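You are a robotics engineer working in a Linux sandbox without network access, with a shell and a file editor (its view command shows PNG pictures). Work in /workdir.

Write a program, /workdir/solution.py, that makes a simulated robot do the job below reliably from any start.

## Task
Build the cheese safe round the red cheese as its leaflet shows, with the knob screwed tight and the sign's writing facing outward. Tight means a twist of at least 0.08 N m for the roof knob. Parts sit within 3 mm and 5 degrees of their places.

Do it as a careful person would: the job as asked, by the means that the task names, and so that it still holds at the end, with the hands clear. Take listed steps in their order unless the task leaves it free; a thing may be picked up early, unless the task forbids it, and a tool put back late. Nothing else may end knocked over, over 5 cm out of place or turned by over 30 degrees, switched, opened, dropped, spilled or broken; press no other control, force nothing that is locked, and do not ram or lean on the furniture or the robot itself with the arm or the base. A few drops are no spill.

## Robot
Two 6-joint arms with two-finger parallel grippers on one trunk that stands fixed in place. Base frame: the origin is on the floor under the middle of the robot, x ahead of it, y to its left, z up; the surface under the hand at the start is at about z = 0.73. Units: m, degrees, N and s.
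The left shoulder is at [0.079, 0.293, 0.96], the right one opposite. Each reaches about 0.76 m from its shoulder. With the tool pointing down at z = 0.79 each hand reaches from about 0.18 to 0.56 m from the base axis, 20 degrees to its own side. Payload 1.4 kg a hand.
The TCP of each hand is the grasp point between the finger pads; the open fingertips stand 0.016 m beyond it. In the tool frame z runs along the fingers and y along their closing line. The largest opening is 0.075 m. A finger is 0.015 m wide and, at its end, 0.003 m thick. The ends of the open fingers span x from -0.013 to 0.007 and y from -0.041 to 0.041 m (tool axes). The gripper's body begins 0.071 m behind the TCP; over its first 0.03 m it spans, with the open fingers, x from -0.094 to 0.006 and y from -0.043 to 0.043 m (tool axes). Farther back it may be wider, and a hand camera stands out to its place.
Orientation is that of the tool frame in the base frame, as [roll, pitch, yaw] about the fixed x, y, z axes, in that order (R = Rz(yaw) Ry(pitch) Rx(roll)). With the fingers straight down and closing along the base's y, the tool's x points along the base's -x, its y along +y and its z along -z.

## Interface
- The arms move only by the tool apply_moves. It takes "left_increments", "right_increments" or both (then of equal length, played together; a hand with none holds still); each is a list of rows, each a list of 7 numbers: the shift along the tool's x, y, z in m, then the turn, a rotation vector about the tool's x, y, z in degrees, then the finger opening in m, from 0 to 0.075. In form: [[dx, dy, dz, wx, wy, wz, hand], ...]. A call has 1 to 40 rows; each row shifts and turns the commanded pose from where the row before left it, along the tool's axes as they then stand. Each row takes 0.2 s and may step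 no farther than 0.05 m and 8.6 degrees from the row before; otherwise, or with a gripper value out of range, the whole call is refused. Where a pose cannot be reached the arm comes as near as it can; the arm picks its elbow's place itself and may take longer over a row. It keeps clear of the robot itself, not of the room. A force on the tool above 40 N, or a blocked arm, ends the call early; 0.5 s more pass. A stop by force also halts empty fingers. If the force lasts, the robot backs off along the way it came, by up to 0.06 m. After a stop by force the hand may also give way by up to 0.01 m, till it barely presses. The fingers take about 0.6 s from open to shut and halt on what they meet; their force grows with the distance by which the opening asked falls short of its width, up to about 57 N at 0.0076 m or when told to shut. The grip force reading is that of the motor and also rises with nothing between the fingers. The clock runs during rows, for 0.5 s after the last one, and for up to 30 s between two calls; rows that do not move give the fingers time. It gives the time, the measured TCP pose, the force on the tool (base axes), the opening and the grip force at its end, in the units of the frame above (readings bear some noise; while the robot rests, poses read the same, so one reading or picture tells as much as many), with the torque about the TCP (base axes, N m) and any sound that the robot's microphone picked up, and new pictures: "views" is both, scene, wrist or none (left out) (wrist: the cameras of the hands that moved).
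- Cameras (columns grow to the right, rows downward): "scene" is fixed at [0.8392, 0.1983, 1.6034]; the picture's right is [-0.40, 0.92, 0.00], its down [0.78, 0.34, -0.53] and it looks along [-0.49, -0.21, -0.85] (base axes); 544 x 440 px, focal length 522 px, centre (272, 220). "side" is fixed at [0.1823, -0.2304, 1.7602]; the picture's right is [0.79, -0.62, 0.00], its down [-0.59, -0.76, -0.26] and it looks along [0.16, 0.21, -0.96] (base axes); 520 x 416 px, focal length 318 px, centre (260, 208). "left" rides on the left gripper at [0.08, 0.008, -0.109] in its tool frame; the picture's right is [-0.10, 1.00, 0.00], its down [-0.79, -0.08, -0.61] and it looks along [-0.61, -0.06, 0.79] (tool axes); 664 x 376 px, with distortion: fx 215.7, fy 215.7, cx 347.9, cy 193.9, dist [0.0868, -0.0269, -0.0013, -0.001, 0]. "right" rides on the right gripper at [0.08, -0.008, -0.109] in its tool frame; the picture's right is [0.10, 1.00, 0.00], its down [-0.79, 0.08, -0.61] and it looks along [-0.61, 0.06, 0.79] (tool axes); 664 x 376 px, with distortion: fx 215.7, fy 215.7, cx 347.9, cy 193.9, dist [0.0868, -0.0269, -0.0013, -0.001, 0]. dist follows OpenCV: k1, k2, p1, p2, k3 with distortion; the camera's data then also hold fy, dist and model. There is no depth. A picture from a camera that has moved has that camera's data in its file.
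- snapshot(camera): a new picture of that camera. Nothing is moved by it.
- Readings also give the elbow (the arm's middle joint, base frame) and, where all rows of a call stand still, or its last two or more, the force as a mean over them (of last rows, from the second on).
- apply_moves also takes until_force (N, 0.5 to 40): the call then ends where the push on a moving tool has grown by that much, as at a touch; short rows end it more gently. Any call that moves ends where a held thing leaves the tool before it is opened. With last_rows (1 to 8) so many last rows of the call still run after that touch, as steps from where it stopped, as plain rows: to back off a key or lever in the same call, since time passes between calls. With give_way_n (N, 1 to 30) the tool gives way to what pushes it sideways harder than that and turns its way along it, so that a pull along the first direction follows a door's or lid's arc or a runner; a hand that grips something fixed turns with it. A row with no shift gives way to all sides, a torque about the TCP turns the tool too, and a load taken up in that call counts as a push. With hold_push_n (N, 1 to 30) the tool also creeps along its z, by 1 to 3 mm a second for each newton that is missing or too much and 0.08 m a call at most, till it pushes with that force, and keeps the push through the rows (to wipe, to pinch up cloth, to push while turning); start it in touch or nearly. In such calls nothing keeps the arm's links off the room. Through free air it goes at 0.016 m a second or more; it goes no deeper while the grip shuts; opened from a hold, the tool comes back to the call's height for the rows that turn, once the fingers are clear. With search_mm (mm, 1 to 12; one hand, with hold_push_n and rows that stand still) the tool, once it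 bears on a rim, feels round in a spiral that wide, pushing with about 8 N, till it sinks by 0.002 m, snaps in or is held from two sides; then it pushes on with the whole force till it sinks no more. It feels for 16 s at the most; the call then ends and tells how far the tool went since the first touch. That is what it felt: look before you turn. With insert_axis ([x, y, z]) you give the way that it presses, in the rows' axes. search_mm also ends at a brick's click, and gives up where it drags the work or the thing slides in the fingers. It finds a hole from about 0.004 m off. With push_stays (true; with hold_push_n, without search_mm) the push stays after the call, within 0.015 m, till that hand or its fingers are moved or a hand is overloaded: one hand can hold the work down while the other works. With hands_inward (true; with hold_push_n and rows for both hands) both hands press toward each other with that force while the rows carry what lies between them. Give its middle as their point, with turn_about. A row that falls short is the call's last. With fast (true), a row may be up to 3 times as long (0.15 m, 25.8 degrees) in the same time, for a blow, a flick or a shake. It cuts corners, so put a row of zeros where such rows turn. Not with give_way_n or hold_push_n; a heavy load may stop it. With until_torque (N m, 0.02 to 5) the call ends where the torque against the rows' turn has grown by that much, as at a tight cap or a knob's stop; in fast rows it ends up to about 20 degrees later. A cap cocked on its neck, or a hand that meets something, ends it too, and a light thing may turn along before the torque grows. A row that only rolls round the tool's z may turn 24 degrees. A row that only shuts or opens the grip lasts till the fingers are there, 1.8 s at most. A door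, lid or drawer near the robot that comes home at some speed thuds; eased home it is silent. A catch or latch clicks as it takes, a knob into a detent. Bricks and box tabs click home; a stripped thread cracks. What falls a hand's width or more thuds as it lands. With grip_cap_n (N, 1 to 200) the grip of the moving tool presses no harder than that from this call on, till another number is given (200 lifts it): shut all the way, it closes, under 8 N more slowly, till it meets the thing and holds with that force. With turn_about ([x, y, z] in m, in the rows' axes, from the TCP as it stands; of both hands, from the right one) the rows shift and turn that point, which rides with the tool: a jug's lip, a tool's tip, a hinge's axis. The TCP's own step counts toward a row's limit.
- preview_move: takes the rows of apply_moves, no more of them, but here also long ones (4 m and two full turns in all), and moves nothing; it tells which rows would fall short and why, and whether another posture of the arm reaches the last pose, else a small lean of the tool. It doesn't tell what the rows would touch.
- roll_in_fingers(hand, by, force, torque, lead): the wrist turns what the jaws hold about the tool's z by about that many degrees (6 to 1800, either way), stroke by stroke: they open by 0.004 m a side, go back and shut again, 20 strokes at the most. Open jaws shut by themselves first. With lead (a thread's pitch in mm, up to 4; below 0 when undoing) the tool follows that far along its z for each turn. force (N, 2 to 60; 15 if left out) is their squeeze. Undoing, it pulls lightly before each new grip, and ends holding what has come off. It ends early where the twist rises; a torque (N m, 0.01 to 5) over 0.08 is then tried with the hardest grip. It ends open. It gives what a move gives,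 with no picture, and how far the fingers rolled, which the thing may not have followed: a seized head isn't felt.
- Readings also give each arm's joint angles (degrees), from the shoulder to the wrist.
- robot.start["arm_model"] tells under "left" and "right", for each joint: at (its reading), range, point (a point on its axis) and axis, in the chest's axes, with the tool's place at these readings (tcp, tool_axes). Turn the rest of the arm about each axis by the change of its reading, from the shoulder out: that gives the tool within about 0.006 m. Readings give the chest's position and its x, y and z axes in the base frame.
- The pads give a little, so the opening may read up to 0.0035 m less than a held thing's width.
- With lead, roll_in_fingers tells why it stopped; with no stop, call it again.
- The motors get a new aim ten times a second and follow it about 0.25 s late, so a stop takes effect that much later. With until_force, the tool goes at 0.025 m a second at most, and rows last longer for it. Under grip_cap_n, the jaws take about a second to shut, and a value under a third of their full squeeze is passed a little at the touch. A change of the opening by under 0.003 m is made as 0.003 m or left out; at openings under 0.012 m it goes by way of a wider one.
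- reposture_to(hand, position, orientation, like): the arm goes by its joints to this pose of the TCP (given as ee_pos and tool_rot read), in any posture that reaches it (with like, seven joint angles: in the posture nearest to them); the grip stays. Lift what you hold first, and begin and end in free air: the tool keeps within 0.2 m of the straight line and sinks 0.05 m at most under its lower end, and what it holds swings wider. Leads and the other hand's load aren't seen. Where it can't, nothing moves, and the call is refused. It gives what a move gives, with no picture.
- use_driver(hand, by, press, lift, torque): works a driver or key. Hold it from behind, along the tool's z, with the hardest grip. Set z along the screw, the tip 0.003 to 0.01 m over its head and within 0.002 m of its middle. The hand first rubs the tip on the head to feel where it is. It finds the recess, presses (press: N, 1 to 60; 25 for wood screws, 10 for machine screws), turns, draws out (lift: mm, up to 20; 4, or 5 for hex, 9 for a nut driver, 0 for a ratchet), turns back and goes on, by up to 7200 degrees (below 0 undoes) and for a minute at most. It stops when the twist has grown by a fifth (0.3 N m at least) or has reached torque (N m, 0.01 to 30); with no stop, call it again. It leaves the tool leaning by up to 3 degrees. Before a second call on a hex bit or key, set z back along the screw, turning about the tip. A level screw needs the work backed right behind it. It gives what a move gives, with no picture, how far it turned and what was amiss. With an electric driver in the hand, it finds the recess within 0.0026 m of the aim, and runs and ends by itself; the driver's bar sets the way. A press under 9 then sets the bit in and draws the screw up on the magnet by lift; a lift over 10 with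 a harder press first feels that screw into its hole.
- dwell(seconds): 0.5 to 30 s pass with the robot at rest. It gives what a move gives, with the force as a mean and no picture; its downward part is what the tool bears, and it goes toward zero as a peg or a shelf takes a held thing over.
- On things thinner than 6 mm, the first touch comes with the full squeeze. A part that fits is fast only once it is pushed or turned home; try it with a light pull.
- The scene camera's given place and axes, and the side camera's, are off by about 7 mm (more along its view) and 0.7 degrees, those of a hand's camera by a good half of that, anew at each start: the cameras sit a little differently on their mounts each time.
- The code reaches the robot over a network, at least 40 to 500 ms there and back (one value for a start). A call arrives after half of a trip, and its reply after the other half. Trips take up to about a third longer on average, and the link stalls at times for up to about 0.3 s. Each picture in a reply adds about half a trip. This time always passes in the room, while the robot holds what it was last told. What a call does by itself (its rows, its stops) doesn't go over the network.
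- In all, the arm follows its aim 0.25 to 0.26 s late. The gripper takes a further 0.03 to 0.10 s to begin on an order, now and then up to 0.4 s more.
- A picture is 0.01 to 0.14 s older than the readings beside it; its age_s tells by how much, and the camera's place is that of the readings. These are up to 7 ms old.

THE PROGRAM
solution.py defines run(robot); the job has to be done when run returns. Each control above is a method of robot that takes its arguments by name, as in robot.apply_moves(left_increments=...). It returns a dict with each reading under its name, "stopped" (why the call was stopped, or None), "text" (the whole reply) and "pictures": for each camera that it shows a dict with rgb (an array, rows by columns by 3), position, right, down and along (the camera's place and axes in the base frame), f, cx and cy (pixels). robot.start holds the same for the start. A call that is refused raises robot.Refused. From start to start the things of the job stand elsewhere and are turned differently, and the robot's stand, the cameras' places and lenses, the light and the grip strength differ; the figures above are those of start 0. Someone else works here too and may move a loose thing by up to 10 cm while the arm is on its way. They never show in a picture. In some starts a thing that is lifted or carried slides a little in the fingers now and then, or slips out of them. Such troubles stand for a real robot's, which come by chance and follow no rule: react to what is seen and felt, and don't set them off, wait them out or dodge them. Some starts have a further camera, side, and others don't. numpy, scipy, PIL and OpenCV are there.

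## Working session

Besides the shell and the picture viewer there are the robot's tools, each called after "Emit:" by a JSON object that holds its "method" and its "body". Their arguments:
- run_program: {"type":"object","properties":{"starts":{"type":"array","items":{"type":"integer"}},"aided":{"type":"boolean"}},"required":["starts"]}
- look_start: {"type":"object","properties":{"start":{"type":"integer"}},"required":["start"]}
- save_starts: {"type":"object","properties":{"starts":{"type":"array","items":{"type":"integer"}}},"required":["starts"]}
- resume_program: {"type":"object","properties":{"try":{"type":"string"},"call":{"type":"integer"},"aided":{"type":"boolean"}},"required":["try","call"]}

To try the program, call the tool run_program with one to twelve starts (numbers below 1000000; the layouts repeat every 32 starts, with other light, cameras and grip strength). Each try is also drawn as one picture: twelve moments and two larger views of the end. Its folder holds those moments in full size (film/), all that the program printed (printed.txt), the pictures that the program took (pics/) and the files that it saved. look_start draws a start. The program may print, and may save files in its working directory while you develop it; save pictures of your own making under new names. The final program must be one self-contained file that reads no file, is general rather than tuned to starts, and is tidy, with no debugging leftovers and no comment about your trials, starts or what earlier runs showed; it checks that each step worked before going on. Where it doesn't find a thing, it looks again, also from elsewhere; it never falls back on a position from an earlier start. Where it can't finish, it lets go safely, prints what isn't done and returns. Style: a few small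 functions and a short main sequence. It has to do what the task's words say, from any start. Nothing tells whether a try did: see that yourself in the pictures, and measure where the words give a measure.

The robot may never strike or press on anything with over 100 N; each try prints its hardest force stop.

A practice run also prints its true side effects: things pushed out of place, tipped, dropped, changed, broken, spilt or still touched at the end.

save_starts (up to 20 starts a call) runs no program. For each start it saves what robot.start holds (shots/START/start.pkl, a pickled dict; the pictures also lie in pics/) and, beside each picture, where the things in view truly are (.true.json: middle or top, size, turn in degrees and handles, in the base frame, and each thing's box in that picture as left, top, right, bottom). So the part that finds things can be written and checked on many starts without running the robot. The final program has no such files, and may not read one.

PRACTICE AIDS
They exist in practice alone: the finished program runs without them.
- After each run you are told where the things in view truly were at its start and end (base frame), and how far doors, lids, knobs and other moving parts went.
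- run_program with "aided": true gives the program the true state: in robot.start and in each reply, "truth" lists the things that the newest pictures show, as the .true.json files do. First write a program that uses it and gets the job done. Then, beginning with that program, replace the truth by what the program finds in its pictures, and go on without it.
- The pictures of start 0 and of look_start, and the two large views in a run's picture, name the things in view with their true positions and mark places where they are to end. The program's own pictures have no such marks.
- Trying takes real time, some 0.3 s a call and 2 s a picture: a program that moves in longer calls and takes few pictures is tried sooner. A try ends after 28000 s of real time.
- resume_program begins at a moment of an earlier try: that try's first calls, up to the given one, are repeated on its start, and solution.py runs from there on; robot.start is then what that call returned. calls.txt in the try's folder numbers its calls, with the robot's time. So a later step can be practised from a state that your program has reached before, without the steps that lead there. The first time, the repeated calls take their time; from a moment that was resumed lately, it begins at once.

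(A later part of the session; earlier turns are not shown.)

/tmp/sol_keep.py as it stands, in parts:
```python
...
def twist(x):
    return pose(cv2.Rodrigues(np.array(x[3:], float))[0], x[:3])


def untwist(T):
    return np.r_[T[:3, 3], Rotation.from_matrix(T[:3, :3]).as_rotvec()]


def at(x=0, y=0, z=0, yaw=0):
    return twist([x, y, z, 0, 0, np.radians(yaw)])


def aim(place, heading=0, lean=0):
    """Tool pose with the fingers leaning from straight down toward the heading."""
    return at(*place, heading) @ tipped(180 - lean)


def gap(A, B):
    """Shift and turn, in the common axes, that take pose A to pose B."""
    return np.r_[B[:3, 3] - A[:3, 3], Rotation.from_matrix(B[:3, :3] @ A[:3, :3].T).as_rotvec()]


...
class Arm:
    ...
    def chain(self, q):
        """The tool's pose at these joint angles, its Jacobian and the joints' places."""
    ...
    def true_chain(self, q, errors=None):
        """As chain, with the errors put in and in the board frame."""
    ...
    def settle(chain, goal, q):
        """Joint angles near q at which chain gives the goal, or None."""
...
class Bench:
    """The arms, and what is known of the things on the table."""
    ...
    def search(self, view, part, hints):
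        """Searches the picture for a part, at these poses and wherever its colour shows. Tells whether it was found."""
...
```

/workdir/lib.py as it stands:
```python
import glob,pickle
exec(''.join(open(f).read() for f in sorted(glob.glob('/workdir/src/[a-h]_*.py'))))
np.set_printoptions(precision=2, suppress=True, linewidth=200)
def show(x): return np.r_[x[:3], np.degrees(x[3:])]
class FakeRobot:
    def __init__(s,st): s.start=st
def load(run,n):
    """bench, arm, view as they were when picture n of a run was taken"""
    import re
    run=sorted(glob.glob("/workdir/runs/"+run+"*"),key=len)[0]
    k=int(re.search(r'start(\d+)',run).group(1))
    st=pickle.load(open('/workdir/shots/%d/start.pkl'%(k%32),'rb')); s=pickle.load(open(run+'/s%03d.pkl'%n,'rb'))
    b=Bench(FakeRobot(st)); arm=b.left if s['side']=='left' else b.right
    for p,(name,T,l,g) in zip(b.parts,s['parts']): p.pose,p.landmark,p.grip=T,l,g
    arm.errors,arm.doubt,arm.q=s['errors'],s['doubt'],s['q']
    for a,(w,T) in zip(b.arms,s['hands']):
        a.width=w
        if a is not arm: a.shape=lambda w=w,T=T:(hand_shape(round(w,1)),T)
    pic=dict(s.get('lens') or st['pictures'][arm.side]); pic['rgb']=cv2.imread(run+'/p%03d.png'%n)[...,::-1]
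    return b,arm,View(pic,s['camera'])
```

```bash
cd /workdir; export OMP_NUM_THREADS=1; cat > t39.py <<'E'
from lib import *
import json,sys,re
D={}
for d in sorted(glob.glob('runs/02[6-9]*')):
    k=int(d.split('start')[1])%32
    tr=[t for f in glob.glob('shots/%d/pics/*.true.json'%k) for t in json.load(open(f))['things'] if 'board' in t['name']][0]
    o=np.array(tr['centre'])*[1000,1000,0]+[45,-12,730]
    b=Bench(FakeRobot(pickle.load(open('shots/%d/start.pkl'%k,'rb')))); fits={}
    for l in open(d+'/dev.log'):
        m=re.search(r'fit (\d+) look m ([\d.]+) n (\d+) s ([\d.]+) \[(.*)\]',l)
        if m and (int(m[1]) not in fits or float(m[2])>fits[int(m[1])][0]+.08): fits[int(m[1])]=float(m[2]),np.array(m[5].split(),float)
    seat={}
    S={n:pickle.load(open(d+'/s%03d.pkl'%n,'rb')) for n in fits}
    for n,s in S.items(): seat[s['side']]=s['errors'][24:]
    for n,(m,tw) in fits.items():
        if m<.65: continue
        s=S[n]; arm=b.left if s['side']=='left' else b.right
        seen=at(*o)@s['camera']@inv(twist(np.r_[tw[:3],np.radians(tw[3:])]))@inv(arm.mount@twist(seat[s['side']]))
        D.setdefault((d[5:],s['side']),[]).append((n,s['q'],arm.chain(s['q'])[0],seen))
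pickle.dump(D,open('/tmp/D.pkl','wb'))
for key,v in D.items():
    if len(v)<15: continue
    E=np.array([show(gap(R,T)) for n,q,R,T in v]); F=np.array([show(untwist(inv(R)@T)) for n,q,R,T in v])
    print(key[0][4:],key[1][0],'base',E.mean(0).round(0),E.std(0).round(0),'tool',F.mean(0).round(0),F.std(0).round(1))
E
python3 t39.py | sed 's/  */ /g; s/\. / /g; s/\.\]/]/g'
```

```text
start16 l base [ 7 13 -14 5 4 -3] [ 6 13 6 2 2 1] tool [10 14 9 -0 5 4] [10.2 11.9 7.5 3 1.5 2.8]
start16 r base [-1 -4 -1 0 1 -3] [ 5 15 1 1 1 1] tool [ 1 -1 0 -0 0 3] [ 2.5 16.3 1.1 0.5 0.6 0.6]
start21 l base [-0 3 -3 0 2 -1] [2 6 2 1 0 0] tool [2 2 2 0 1 0] [3.9 5.8 1.3 1 0.9 0.5]
start21 r base [-2 5 5 0 -3 2] [4 8 3 1 1 0] tool [-3 5 -4 1 -3 -3] [2.7 8.9 2.4 1.1 0.8 0.6]
start24 l base [-3 1 -3 1 1 2] [ 8 11 2 1 1 1] tool [ 5 -3 0 -0 1 -2] [ 5.1 12.3 1.4 0.5 0.7 0.5]
start24 r base [-1 -4 -4 1 3 -1] [ 9 15 2 2 1 0] tool [ 4 -0 2 -1 2 2] [12.2 11.9 3.6 1.8 1.3 0.7]
start5 l base [-1 6 -8 0 5 3] [4 8 4 1 1 0] tool [ 6 2 5 1 3 -4] [6 9.7 3.5 2.8 2.4 1.5]
start5 r base [ 2 -1 -2 -3 -1 2] [4 9 2 1 1 1] tool [ 0 -2 2 1 1 -3] [6.2 7.4 2.7 0.4 0.9 0.5]
start32 l base [-2 -0 1 -0 -1 0] [3 2 1 0 0 0] tool [ 1 -1 -2 -0 -0 0] [2.9 1.3 1.7 0.6 0.5 0.3]
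start32 r base [-2 -4 -2 2 2 -5] [5 5 2 2 1 1] tool [ 3 2 0 -1 1 6] [6 3.8 1.7 1.3 0.9 0.9]
start33 l base [-1 -2 2 -1 -2 -1] [4 2 2 0 1 0] tool [-1 -1 -2 -0 -1 1] [3.6 2.9 2.3 1.2 0.7 0.8]
start33 r base [ 0 -1 -3 -2 0 2] [5 2 1 1 0 0] tool [ 1 -1 2 1 1 -3] [5.2 1.5 2.3 0.4 0.6 0.5]
start35 l base [ 1 -4 2 -0 -1 -1] [ 8 11 3 0 1 0] tool [-3 -4 -1 0 -1 1] [9.6 8.1 5.7 0.3 0.7 0.3]
start36 l base [ 0 -1 -0 2 -1 -1] [4 2 2 0 1 1] tool [-0 -0 0 -1 0 1] [3.2 2.3 2.4 0.7 1.3 0.3]
start36 r base [-1 1 2 1 -1 -2] [5 1 2 0 0 0] tool [-0 1 -2 0 -1 2] [4.3 1.7 2.8 0.5 0.4 0.3]
start42 l base [-1 -1 3 -0 -2 0] [5 9 2 0 1 0] tool [-1 -1 -3 -0 -2 -0] [ 2.5 10 3.2 0.7 0.8 0.5]
start42 r base [ 2 -3 -4 -1 1 -0] [ 7 12 2 1 0 0] tool [ 3 -1 3 0 2 0] [9.8 9.7 3.5 0.8 0.2 0.6]
start54 l base [ 1 9 -11 2 5 1] [4 7 5 1 1 0] tool [11 3 6 2 3 -2] [5.3 7.5 4.7 2.6 1.8 1.8]
start54 r base [ 0 -5 -5 -3 3 1] [4 8 3 1 1 1] tool [ 4 -3 4 0 3 -1] [6.6 6.5 3.1 2.1 1.6 0.6]
start58 l base [-1 -3 3 -2 -2 -3] [5 3 3 1 2 1] tool [-1 -0 -3 1 -2 4] [5.1 3.5 3.1 2.2 1.4 1.1]
start58 r base [-0 3 4 -2 -4 1] [5 3 2 1 1 0] tool [-3 3 -3 2 -2 -3] [4.6 2.9 3.6 1 1.5 0.7]
start60 l base [ 1 7 -7 1 3 0] [ 8 12 3 1 0 0] tool [10 2 3 1 2 -1] [ 5.6 13.3 3.4 1.2 1 1.2]
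start60 r base [ 2 -3 -2 -3 0 5] [10 12 2 2 1 1] tool [ 2 -5 1 1 1 -5] [10.9 9.6 3.8 1.2 1.2 0.9]
start35 l base [-1 -2 2 -0 -1 -1] [4 5 2 0 1 0] tool [-1 -1 -1 0 -1 2] [4.8 4.1 3 0.9 0.5 0.5]
start35 r base [ 0 -4 -5 -3 2 0] [3 7 3 1 1 1] tool [ 3 -3 3 2 2 -1] [4.2 7 1.8 1.8 2.1 0.6]
start39 l base [ 0 1 -0 -0 -1 -3] [5 2 2 1 1 1] tool [-0 2 -0 1 -0 4] [3.6 2.3 2.4 0.7 0.9 0.5]
start39 r base [ 4 -11 -11 -4 3 3] [5 7 4 2 1 1] tool [10 -2 9 -2 3 -4] [7.3 9.9 2.8 3.1 2.5 0.9]
start41 l base [ 0 1 -2 2 0 -1] [4 5 2 1 1 0] tool [ 2 1 1 -1 1 2] [5.1 3.8 2.7 1 0.9 0.7]
start41 r base [-1 -0 1 -0 -1 -1] [6 6 2 0 0 0] tool [ 0 -0 -1 0 -1 0] [3.6 6.9 2.8 0.6 0.4 0.2]
start42 l base [-1 -1 2 -0 -2 0] [4 7 2 0 0 0] tool [-0 -1 -3 -1 -1 0] [2.5 7.4 2.7 1.3 1.1 0.7]
start42 r base [ 1 -3 -5 -1 1 -0] [5 9 2 1 0 0] tool [ 3 -3 3 0 1 -0] [7 7.2 2.5 0.6 0.4 0.5]
start44 l base [-1 0 1 -1 -1 -0] [4 1 2 0 1 0] tool [-0 -0 -1 0 -1 0] [3.3 1.8 2.5 1.1 0.5 0.5]
start44 r base [ 1 -2 -3 -1 1 2] [5 3 1 1 0 0] tool [ 1 -2 3 -0 1 -2] [5.4 2.2 1.8 0.9 0.9 0.4]
start48 l base [ 8 14 -16 6 4 -3] [ 6 13 5 2 2 1] tool [10 15 10 -1 4 4] [10.6 12.1 7.8 3.1 1.6 3 ]
start48 r base [-1 -3 -1 0 1 -3] [ 5 11 1 1 1 0] tool [ 1 -0 0 0 0 3] [ 2.6 12.4 1.6 0.5 0.6 0.5]
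start51 l base [ 3 3 -6 4 0 -4] [4 6 2 1 1 1] tool [ 3 4 5 -0 2 5] [5.4 5.1 2.3 2.1 1.1 1.2]
start51 r base [-0 -5 -5 1 3 -1] [5 7 2 1 1 1] tool [ 1 -3 3 -1 2 1] [6.7 7.5 2.1 2.2 0.8 0.3]
start63 l base [ 2 3 -4 0 1 -3] [4 6 4 1 1 1] tool [2 2 3 1 0 2] [5.2 5.3 4.6 0.6 1.8 0.8]
start63 r base [-1 -0 3 1 -3 0] [7 7 3 1 1 0] tool [-2 -0 -3 1 -2 -1] [4.3 8.6 3.7 1.3 1.1 0.4]
start34 l base [-1 7 -7 -1 5 3] [4 4 3 1 1 1] tool [ 5 2 4 1 2 -4] [6.7 5.7 3.6 2.1 2.1 1.2]
start34 r base [-1 -4 -2 2 2 -1] [5 4 3 1 1 1] tool [ 4 -1 0 -2 0 2] [6.4 1.8 2.6 1.1 1.4 0.4]
start37 l base [-2 6 -8 0 5 3] [5 8 4 2 1 0] tool [ 7 1 6 1 3 -3] [5.7 9.5 3.6 2.9 2.3 1.5]
start37 r base [ 0 -2 -2 -3 -1 2] [3 7 2 1 0 1] tool [ 1 -2 1 1 0 -3] [4.5 5.8 1.9 0.3 0.6 0.5]
start45 l base [-0 -6 3 2 -4 -4] [4 5 3 1 1 1] tool [-3 -2 -2 -2 -1 5] [3.9 5.8 4.4 1.3 1.9 1.1]
start45 r base [-1 -1 -0 -2 -1 1] [3 7 1 0 1 1] tool [ 1 -1 -0 1 -0 -1] [4.6 5.5 1.8 1 1.5 0.2]
start48 l base [ 6 13 -13 5 3 -3] [ 6 13 5 2 2 1] tool [10 12 6 -0 4 4] [ 9.9 12.7 6.7 3 1.7 2.8]
start48 r base [-0 -4 -1 -0 0 -3] [ 5 12 1 1 1 1] tool [ 1 -0 0 0 0 3] [ 3.3 13.4 1.6 0.5 0.7 0.5]
start55 l base [ 1 1 -5 4 -0 -3] [3 5 2 1 1 1] tool [ 3 3 4 -2 2 4] [2 5.4 2 1.6 1.6 0.8]
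start55 r base [-0 1 -0 -2 -2 2] [3 5 1 0 1 0] tool [ 0 -2 0 1 0 -3] [3.7 4.3 1.7 0.7 1.5 0.4]
start63 l base [ 2 4 -4 0 1 -2] [4 6 3 1 1 1] tool [2 3 3 1 1 2] [5.1 5.1 4.1 0.8 1.6 0.8]
start63 r base [-1 1 3 1 -3 1] [6 6 3 1 1 0] tool [-2 1 -3 1 -2 -1] [3.8 7.2 3.5 1.5 1.1 0.5]
start80 l base [ 7 12 -6 4 5 -4] [ 7 22 5 1 1 1] tool [-5 13 6 -3 5 5] [12.4 19.5 4.7 1.7 1.2 1 ]
start80 r base [-0 -1 -0 0 0 -4] [ 5 12 1 1 0 0] tool [ 1 -1 0 -0 0 4] [ 1.4 12.5 1.4 0.5 0.2 0.5]
start95 l base [ 1 4 -4 0 1 -2] [4 5 3 1 1 1] tool [2 3 3 1 1 2] [5 5 4.1 0.8 1.6 0.8]
start95 r base [-1 0 4 1 -3 0] [4 7 3 1 1 0] tool [-1 0 -4 1 -2 -1] [2.6 7.5 2.9 1.5 1.2 0.5]
```

```bash
cd /workdir; export OMP_NUM_THREADS=1; cat > t40.py <<'E'
from lib import *
import json,sys,re
A=[]
for d in sorted(glob.glob('runs/02[6-9]*')):
    k=int(d.split('start')[1])%32
    tr=[t for f in glob.glob('shots/%d/pics/*.true.json'%k) for t in json.load(open(f))['things'] if 'board' in t['name']][0]
    o=np.array(tr['centre'])*[1000,1000,0]+[45,-12,730]
    for step in ('post_1','sign'):
        try:
            import ck; b=pickle.load(open(d+'/ck_%s.pkl'%step,'rb'))[0]
        except Exception as e: continue
        A.append((d[5:],step,o,b))
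def probe(a,x,y,z,lean,rel):
    T=aim((x,y*a.sign,z),-25*a.sign,lean)
    return a.settle(a.chain,T,np.radians([25,35,80,45,90,0]))
res=[]
for step in ('post_1','sign'):
  S=[r for r in A if r[1]==step]
  E=np.array([[a.chain(a.zero)[0][:3,3]-a.true_chain(a.zero)[0][:3,3]-o for a in b.arms] for _,_,o,b in S]); print(step,'home',E.mean((0,1)),E.std((0,1)),E.mean(1).std(0),abs(E.mean(1)).max(0))
  out=[]
  for x in (350,420,490):
    for y in (-50,0,50,120,200):
      for z in (780,860):
        for lean in (0,25):
          q=[probe(a,x,y,z,lean,0) for a in S[0][3].arms]
          if any(v is None for v in q): continue
          E=np.array([[a.chain(v)[0][:3,3]-a.true_chain(v)[0][:3,3]-o for a,v in zip(b.arms,q)] for _,_,o,b in S])
          out.append((np.sqrt((E[...,:2]**2).mean()),np.sqrt((E.mean(1)[:,:2]**2).mean()),x,y,z,lean,*E.mean((0,1)),*abs(E.mean(1)).max(0)))
  for r in sorted(out)[:5]: print(np.array(r))
E
python3 t40.py
```

```text
post_1 home [0.58 1.35 0.09] [1.71 4.73 1.05] [0.97 3.07 0.61] [ 2.69 10.11  1.27]
[  2.78   1.59 490.   200.   780.    25.     0.93  -0.34   1.17   2.36   4.87   7.6 ]
[  2.85   1.77 490.   200.   860.    25.     1.42  -0.4    1.41   2.83   4.92   7.67]
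[  2.88   1.67 490.   200.   860.     0.     0.27  -0.47   0.2    1.89   5.32   1.25]
[  2.91   1.61 420.   200.   780.    25.     0.34  -0.29   0.67   1.94   5.18   7.07]
[  2.91   1.62 490.   200.   780.     0.     0.18  -0.41   0.14   1.86   5.23   1.28]
sign home [ 0.81  1.09 -0.  ] [1.59 4.61 1.25] [0.86 3.   0.64] [2.32 9.31 1.11]
[  2.97   1.8  490.   200.   860.    25.     1.14  -0.74   1.4    2.37   5.28   8.21]
[  3.     1.73 420.   200.   860.    25.     0.84  -0.52   1.1    2.3    4.92   7.7 ]
[  3.01   1.67 490.   200.   780.    25.     0.56  -0.71   1.28   1.88   5.25   8.26]
[  3.06   1.78 420.   200.   860.     0.     0.04  -0.57  -0.36   1.7    5.18   1.75]
[  3.07   1.84 490.   200.   860.     0.     0.37  -0.83   0.03   1.92   5.71   1.42]
```

```bash
cd /workdir; cat build.sh; cat o.py; wc -l src/*.py; cat src/a_geom.py src/b_kit.py
```

```text
#!/bin/bash
# usage: build.sh [experiment file | final]
cd /workdir
if [ "$1" = final ]; then cat src/[a-h]_*.py > solution.py
else cat src/[a-h]_*.py $1 src/dev.py > solution.py; fi
python3 -m py_compile solution.py && wc -l solution.py

OPT = dict()
  186 src/a_geom.py
   68 src/b_kit.py
  163 src/c_vision.py
  232 src/d_arm.py
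  115 src/dev.py
  237 src/e_bench.py
  285 src/f_hands.py
  205 src/g_steps.py
   31 src/h_main.py
 1522 total
"""Builds the cheese safe: dish, cheese, posts, screens, roof, knob and sign, in the leaflet's order.

Lengths are in mm. The board frame has its origin on the table under the middle of the base's ring,
x away from the robot and z up. The hand cameras are located by fitting the edges of a model of the
kit to their pictures, and every fit also refines a model of that arm's errors.
"""
from contextlib import suppress
from functools import lru_cache
from itertools import accumulate

import cv2
import numpy as np
from numpy.linalg import inv, norm
from scipy.ndimage import gaussian_filter1d
from scipy.spatial.transform import Rotation


class Failed(Exception):
    """A step could not be done."""


class Stopped(Failed):
    """The robot ended a move early."""


class Awkward(Failed):
    """No grip takes a part from where it lies to where it is wanted."""


# ---------------------------------------------------------------- poses

DOWN = np.array([0, 0, -1.])


def pose(turn=np.eye(3), place=(0, 0, 0)):
    T = np.eye(4)
    T[:3, :3], T[:3, 3] = turn, place
    return T


def twist(x):
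    return pose(cv2.Rodrigues(np.array(x[3:], float))[0], x[:3])


def untwist(T):
    return np.r_[T[:3, 3], Rotation.from_matrix(T[:3, :3]).as_rotvec()]


def at(x=0, y=0, z=0, yaw=0):
    return twist([x, y, z, 0, 0, np.radians(yaw)])


def aim(place, heading=0, lean=0):
    """Tool pose with the fingers leaning from straight down toward the heading."""
    return at(*place, heading) @ tipped(180 - lean)


def gap(A, B):
    """Shift and turn, in the common axes, that take pose A to pose B."""
    return np.r_[B[:3, 3] - A[:3, 3], Rotation.from_matrix(B[:3, :3] @ A[:3, :3].T).as_rotvec()]


def nudged(T, step):
    return pose(twist(step)[:3, :3] @ T[:3, :3], T[:3, 3] + step[:3])


def raised(T, height):
    return at(z=height) @ T


def tipped(angle):
    return twist([0, 0, 0, 0, np.radians(angle), 0])


def tilt(T):
    return np.degrees(np.arccos(np.clip(T[2, 2], -1, 1)))


def heading_of(tool):
    return np.degrees(np.arctan2(-tool[0, 1], tool[1, 1]))


def apply(T, points):
    return np.asarray(points) @ T[:3, :3].T + T[:3, 3]


def cross(a, b):
    return a[..., [1, 2, 0]] * b[..., [2, 0, 1]] - a[..., [2, 0, 1]] * b[..., [1, 2, 0]]


def unit(v):
    return v / np.maximum(norm(v, axis=-1, keepdims=True), 1e-12)


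def slope(f, x, steps):
    """Jacobian of f at x by forward differences."""
    here = f(x)
    return np.stack([(f(x + d) - here) / d.sum() for d in np.diag(steps)], -1)


def spread(shift, turn):
    """Six standard deviations from those of the shift (mm) and the turn (degrees)."""
    return np.r_[np.ones(3) * shift, np.ones(3) * np.radians(turn)]


def flat(shift, turn):
    """As spread, for a thing that can only slide and turn on the table."""
    return spread([shift, shift, .01], [.01, .01, turn])


# ---------------------------------------------------------------- shapes

class Solid:
    """Convex solid between two polygons. edges: 'all', the 'outline', the 'top' ones or 'none' show in pictures."""

    def __init__(self, low, high, colour, edges='all'):
        low, high = np.array(low, float), np.array(high, float)
        n = len(low)
        k = np.arange(n)
        after = (k + 1) % n
        self.corners, self.colour = np.vstack([low, high]), np.array(colour, float)
        self.middle = self.corners.mean(0)
        self.radius = norm(self.corners - self.middle, axis=1).max()
        normals = np.vstack([np.cross(high[after] - low, high - low[after]),
                             np.cross(low, low[after]).sum(0), np.cross(high, high[after]).sum(0)])
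        faces = np.vstack([(low + high + low[after] + high[after]) / 4, low.mean(0), high.mean(0)])
        self.normals = unit(normals * np.sign(((faces - self.middle) * normals).sum(1))[:, None])
        self.offsets = (self.normals * faces).sum(1)
        table = np.r_[np.c_[k + n, after + n, k, 0 * k + n + 1], np.c_[k, after, k, 0 * k + n],
                      np.c_[after, after + n, k, after]]
        self.edges, self.creased = table[:{'top': n, 'none': 0}.get(edges)], edges != 'outline'
        self.outline = np.vstack([np.linspace(a, b, int(norm(b - a) / 6) + 2) for a, b in self.corners[table[::1 + n // 8, :2]]])


def box(x0, x1, y0, y1, z0, z1, colour, edges='all'):
    outline = [(x0, y0), (x1, y0), (x1, y1), (x0, y1)]
    return Solid([(*p, z0) for p in outline], [(*p, z1) for p in outline], colour, edges)


def block(x, y, half_x, half_y, z0, z1, colour, edges='all'):
    return box(x - half_x, x + half_x, y - half_y, y + half_y, z0, z1, colour, edges)


def drum(r0, r1, z0, z1, colour, x=0, y=0, edges='all'):
    n = 32 if r0 > 8 else 16
    a = np.arange(n) * 2 * np.pi / n
    ring = np.c_[np.cos(a), np.sin(a), 0 * a] * (1 + (np.pi / n) ** 2 / 3)
    return Solid(ring * r0 + [x, y, z0], ring * r1 + [x, y, z1], colour, edges)


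def cast(scene, eye, rays):
    """First hits of rays on a list of (solids, pose): distance, index in the list, normal, colour."""
    count = len(rays)
    depth, which = np.full(count, np.inf), np.full(count, -1)
    normal, colour = np.zeros((count, 3)), np.tile(UNKNOWN, (count, 1))
    for index, (solids, T) in enumerate(scene):
        start, ways = apply(inv(T), eye), rays @ T[:3, :3]
        for solid in solids:
            to = solid.middle - start
            along = ways @ to
            i = np.flatnonzero((to @ to - along ** 2 < solid.radius ** 2) & (along - solid.radius < depth))
            if not len(i):
                continue
            rate = ways[i] @ solid.normals.T + 1e-12
            cut = (solid.offsets - solid.normals @ start) / rate
            entries = np.where(rate < 0, cut, -np.inf)
            entry = entries.max(1)
            hit = (entry > 30) & (entry < np.minimum(depth[i], np.where(rate > 0, cut, np.inf).min(1)))
            i = i[hit]
            depth[i], which[i], colour[i] = entry[hit], index, solid.colour
            normal[i] = solid.normals[entries[hit].argmax(1)] @ T[:3, :3].T
    return depth, which, normal, colour * (.72 + .28 * np.clip(normal[:, 2:], -.5, 1)) ** 1.3


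def clearance(ours, theirs, least=25):
    """Distance between two lists of (solids, pose), if it is under least; below 0 where they cut each other."""
    for scene, other in ((ours, theirs), (theirs, ours)):
        points = np.vstack([apply(T, solid.outline) for solids, T in other for solid in solids])
        low, high = points.min(0), points.max(0)
        for solids, T in scene:
            for solid in solids:
                middle, reach = apply(T, solid.middle), solid.radius + max(least, 0)
                if norm(middle - np.clip(middle, low, high)) < reach:
                    near = points[((points - middle) ** 2).sum(1) < reach ** 2] - T[:3, 3]
                    least = (near @ (T[:3, :3] @ solid.normals.T) - solid.offsets).max(1).min(initial=least)
    return least

# ---------------------------------------------------------------- the kit

GREEN, WALNUT, PINE, LIME = (92, 130, 92), (128, 85, 65), (200, 150, 90), (215, 210, 195)
CHINA, WAX, SLATE, STEEL = (215, 213, 208), (150, 50, 44), (60, 60, 64), (170, 170, 170)
TABLE, HOLE, MESH, UNKNOWN = (200, 168, 120), (30, 20, 15), (120, 105, 85), (170., 155., 135.)
GROOVE = (100, 72, 38)

BOARD_TOP, BASE_TOP, POST_LENGTH, TENON, PITCH = 10, 34, 95, 15, 62
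POST_TOP = BASE_TOP + POST_LENGTH
CORNERS = [(1, -1), (1, 1), (-1, -1), (-1, 1)]

BENCH = [box(-240, 500, -550, 700, -20, 0, TABLE, 'none'), box(-207.4, 116.8, -317.2, 341.7, 0, 10, GREEN),
         block(70.1, 220, 18, 105, 10, 27.8, PINE), block(-101, 252, 86, 65, 10, 30, PINE),
         block(-175, 117, 10, 32, 10, 22, PINE)]
BASE = [box(-101, 80, -80, 80, 10, 34, WALNUT), drum(43.5, 43.5, 34, 39, WALNUT),
        block(-89, 0, 3.2, 27, 33, 34.05, HOLE, 'top'),
        *[block(PITCH * a, PITCH * b, 7.5, 7.5, 33, 34.05, HOLE, 'top') for a, b in CORNERS]]
DISH = [drum(36.5, 38, 0, 20, CHINA), drum(33.8, 33.8, 19, 20.05, (125, 123, 120), edges='top')]
CHEESE = [drum(28, 28, 6, 36.5, WAX, edges='outline'), drum(23, 28, 0, 6, WAX, edges='none'),
          drum(28, 23, 36.5, 42, WAX, edges='top')]
POST = [box(-12, 6, -12, 6, 0, 95, PINE), box(6, 12, -12, -4.2, 0, 95, PINE), box(-12, -4.2, 6, 12, 0, 95, PINE),
        box(4.2, 12, 4.2, 12, 0, 95, PINE), drum(4, 4, 95, 101.5, PINE, -1, -1), block(0, 0, 7, 7, -15, 0, PINE),
        box(6, 11.7, -4.2, 4.2, 0, 94, GROOVE, 'none'), box(-4.2, 4.2, 6, 11.7, 0, 94, GROOVE, 'none')]
SCREEN = [block(0, 0, 3.5, 55, 80.5, 94, LIME), block(0, 0, 3.5, 55, 0, 13.5, LIME),
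          block(0, -48.2, 3.5, 6.8, 13.5, 80.5, LIME), block(0, 48.2, 3.5, 6.8, 13.5, 80.5, LIME),
          block(0, 0, .4, 42, 13, 81, MESH, 'none')]
ROOF = [block(0, 0, 80, 80, 0, 12, WALNUT), drum(2.5, 2.5, 12, 25, STEEL),
        *[drum(4.8, 4.8, 11, 12.05, HOLE, 63 * a, 63 * b, 'top') for a, b in CORNERS]]
KNOB = [drum(9, 9.5, 0, 17, PINE), drum(16, 16, 17, 26, PINE), drum(16, 12, 26, 30, PINE)]
SIGN = [block(0, 0, 2.5, 26, 0, 46, SLATE)]

# Sections of a finger in the tool frame: z, back x, front x, inner y, outer y.
FINGER = [(16, -4.2, 5.2, 0, 2.6), (9, -12.1, 5.6, 0, 4), (-9.4, -27.6, 5.1, .5, 7.3),
          (-51.9, -65.4, 6, 3.3, 23.9), (-63, -70, 7.5, 1.8, 23.7)]
PALM = [box(-94, 8, -50, 50, -101, -60, SLATE, 'none'), drum(32, 32, -230, -101, SLATE, -44, 0, 'none'),
        box(77, 100, -19, 19, -131, -108, SLATE, 'none'), box(-20, 80, -12, 12, -128, -116, SLATE, 'none')]


@lru_cache(None)
def hand_shape(opening):
    solids = list(PALM)
    for side in (-1, 1):
        cuts = [[(x, side * (opening / 2 + y), z) for x, y in ((back, inner), (front, inner), (front, outer), (back, outer))]
                for z, back, front, inner, outer in FINGER]
        solids += [Solid(a, b, SLATE) for a, b in zip(cuts, cuts[1:])]
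    return solids


class Part:
    """A thing on the bench. While held, pose follows the hand by grip; a landmark helps to locate the cameras.

    weight and squeeze are in N. rests are the ways in which it can lie, and wobble is how far (degrees) off them.
    source is the pose from which it was last taken, sunk how deep it stood in a holder there, slack how far
    it may sit off its seat, and tried lists the arms and tool poses that were set to take it.
    """

    def __init__(self, name, solids, place=None, weight=0, squeeze=200, rests=(at(),), wobble=2, sunk=0, slack=3.5):
        self.name, self.solids, self.pose, self.weight, self.squeeze = name, solids, place, weight, squeeze
        self.rests, self.wobble, self.sunk, self.slack = rests, wobble, sunk, slack
        self.landmark, self.source, self.grip, self.width = place is not None, place, None, None
        self.tried = []
        self.corners = np.vstack([solid.corners for solid in solids])
        self.middle = (self.corners.min(0) + self.corners.max(0)) / 2

    def resting(self, turn, x, y, z):
        """Its pose, turned like this, with its middle over x, y and its lowest point at z."""
        return at(*[x, y] - apply(turn, self.middle)[:2], z - apply(turn, self.corners)[:, 2].min()) @ turn
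```

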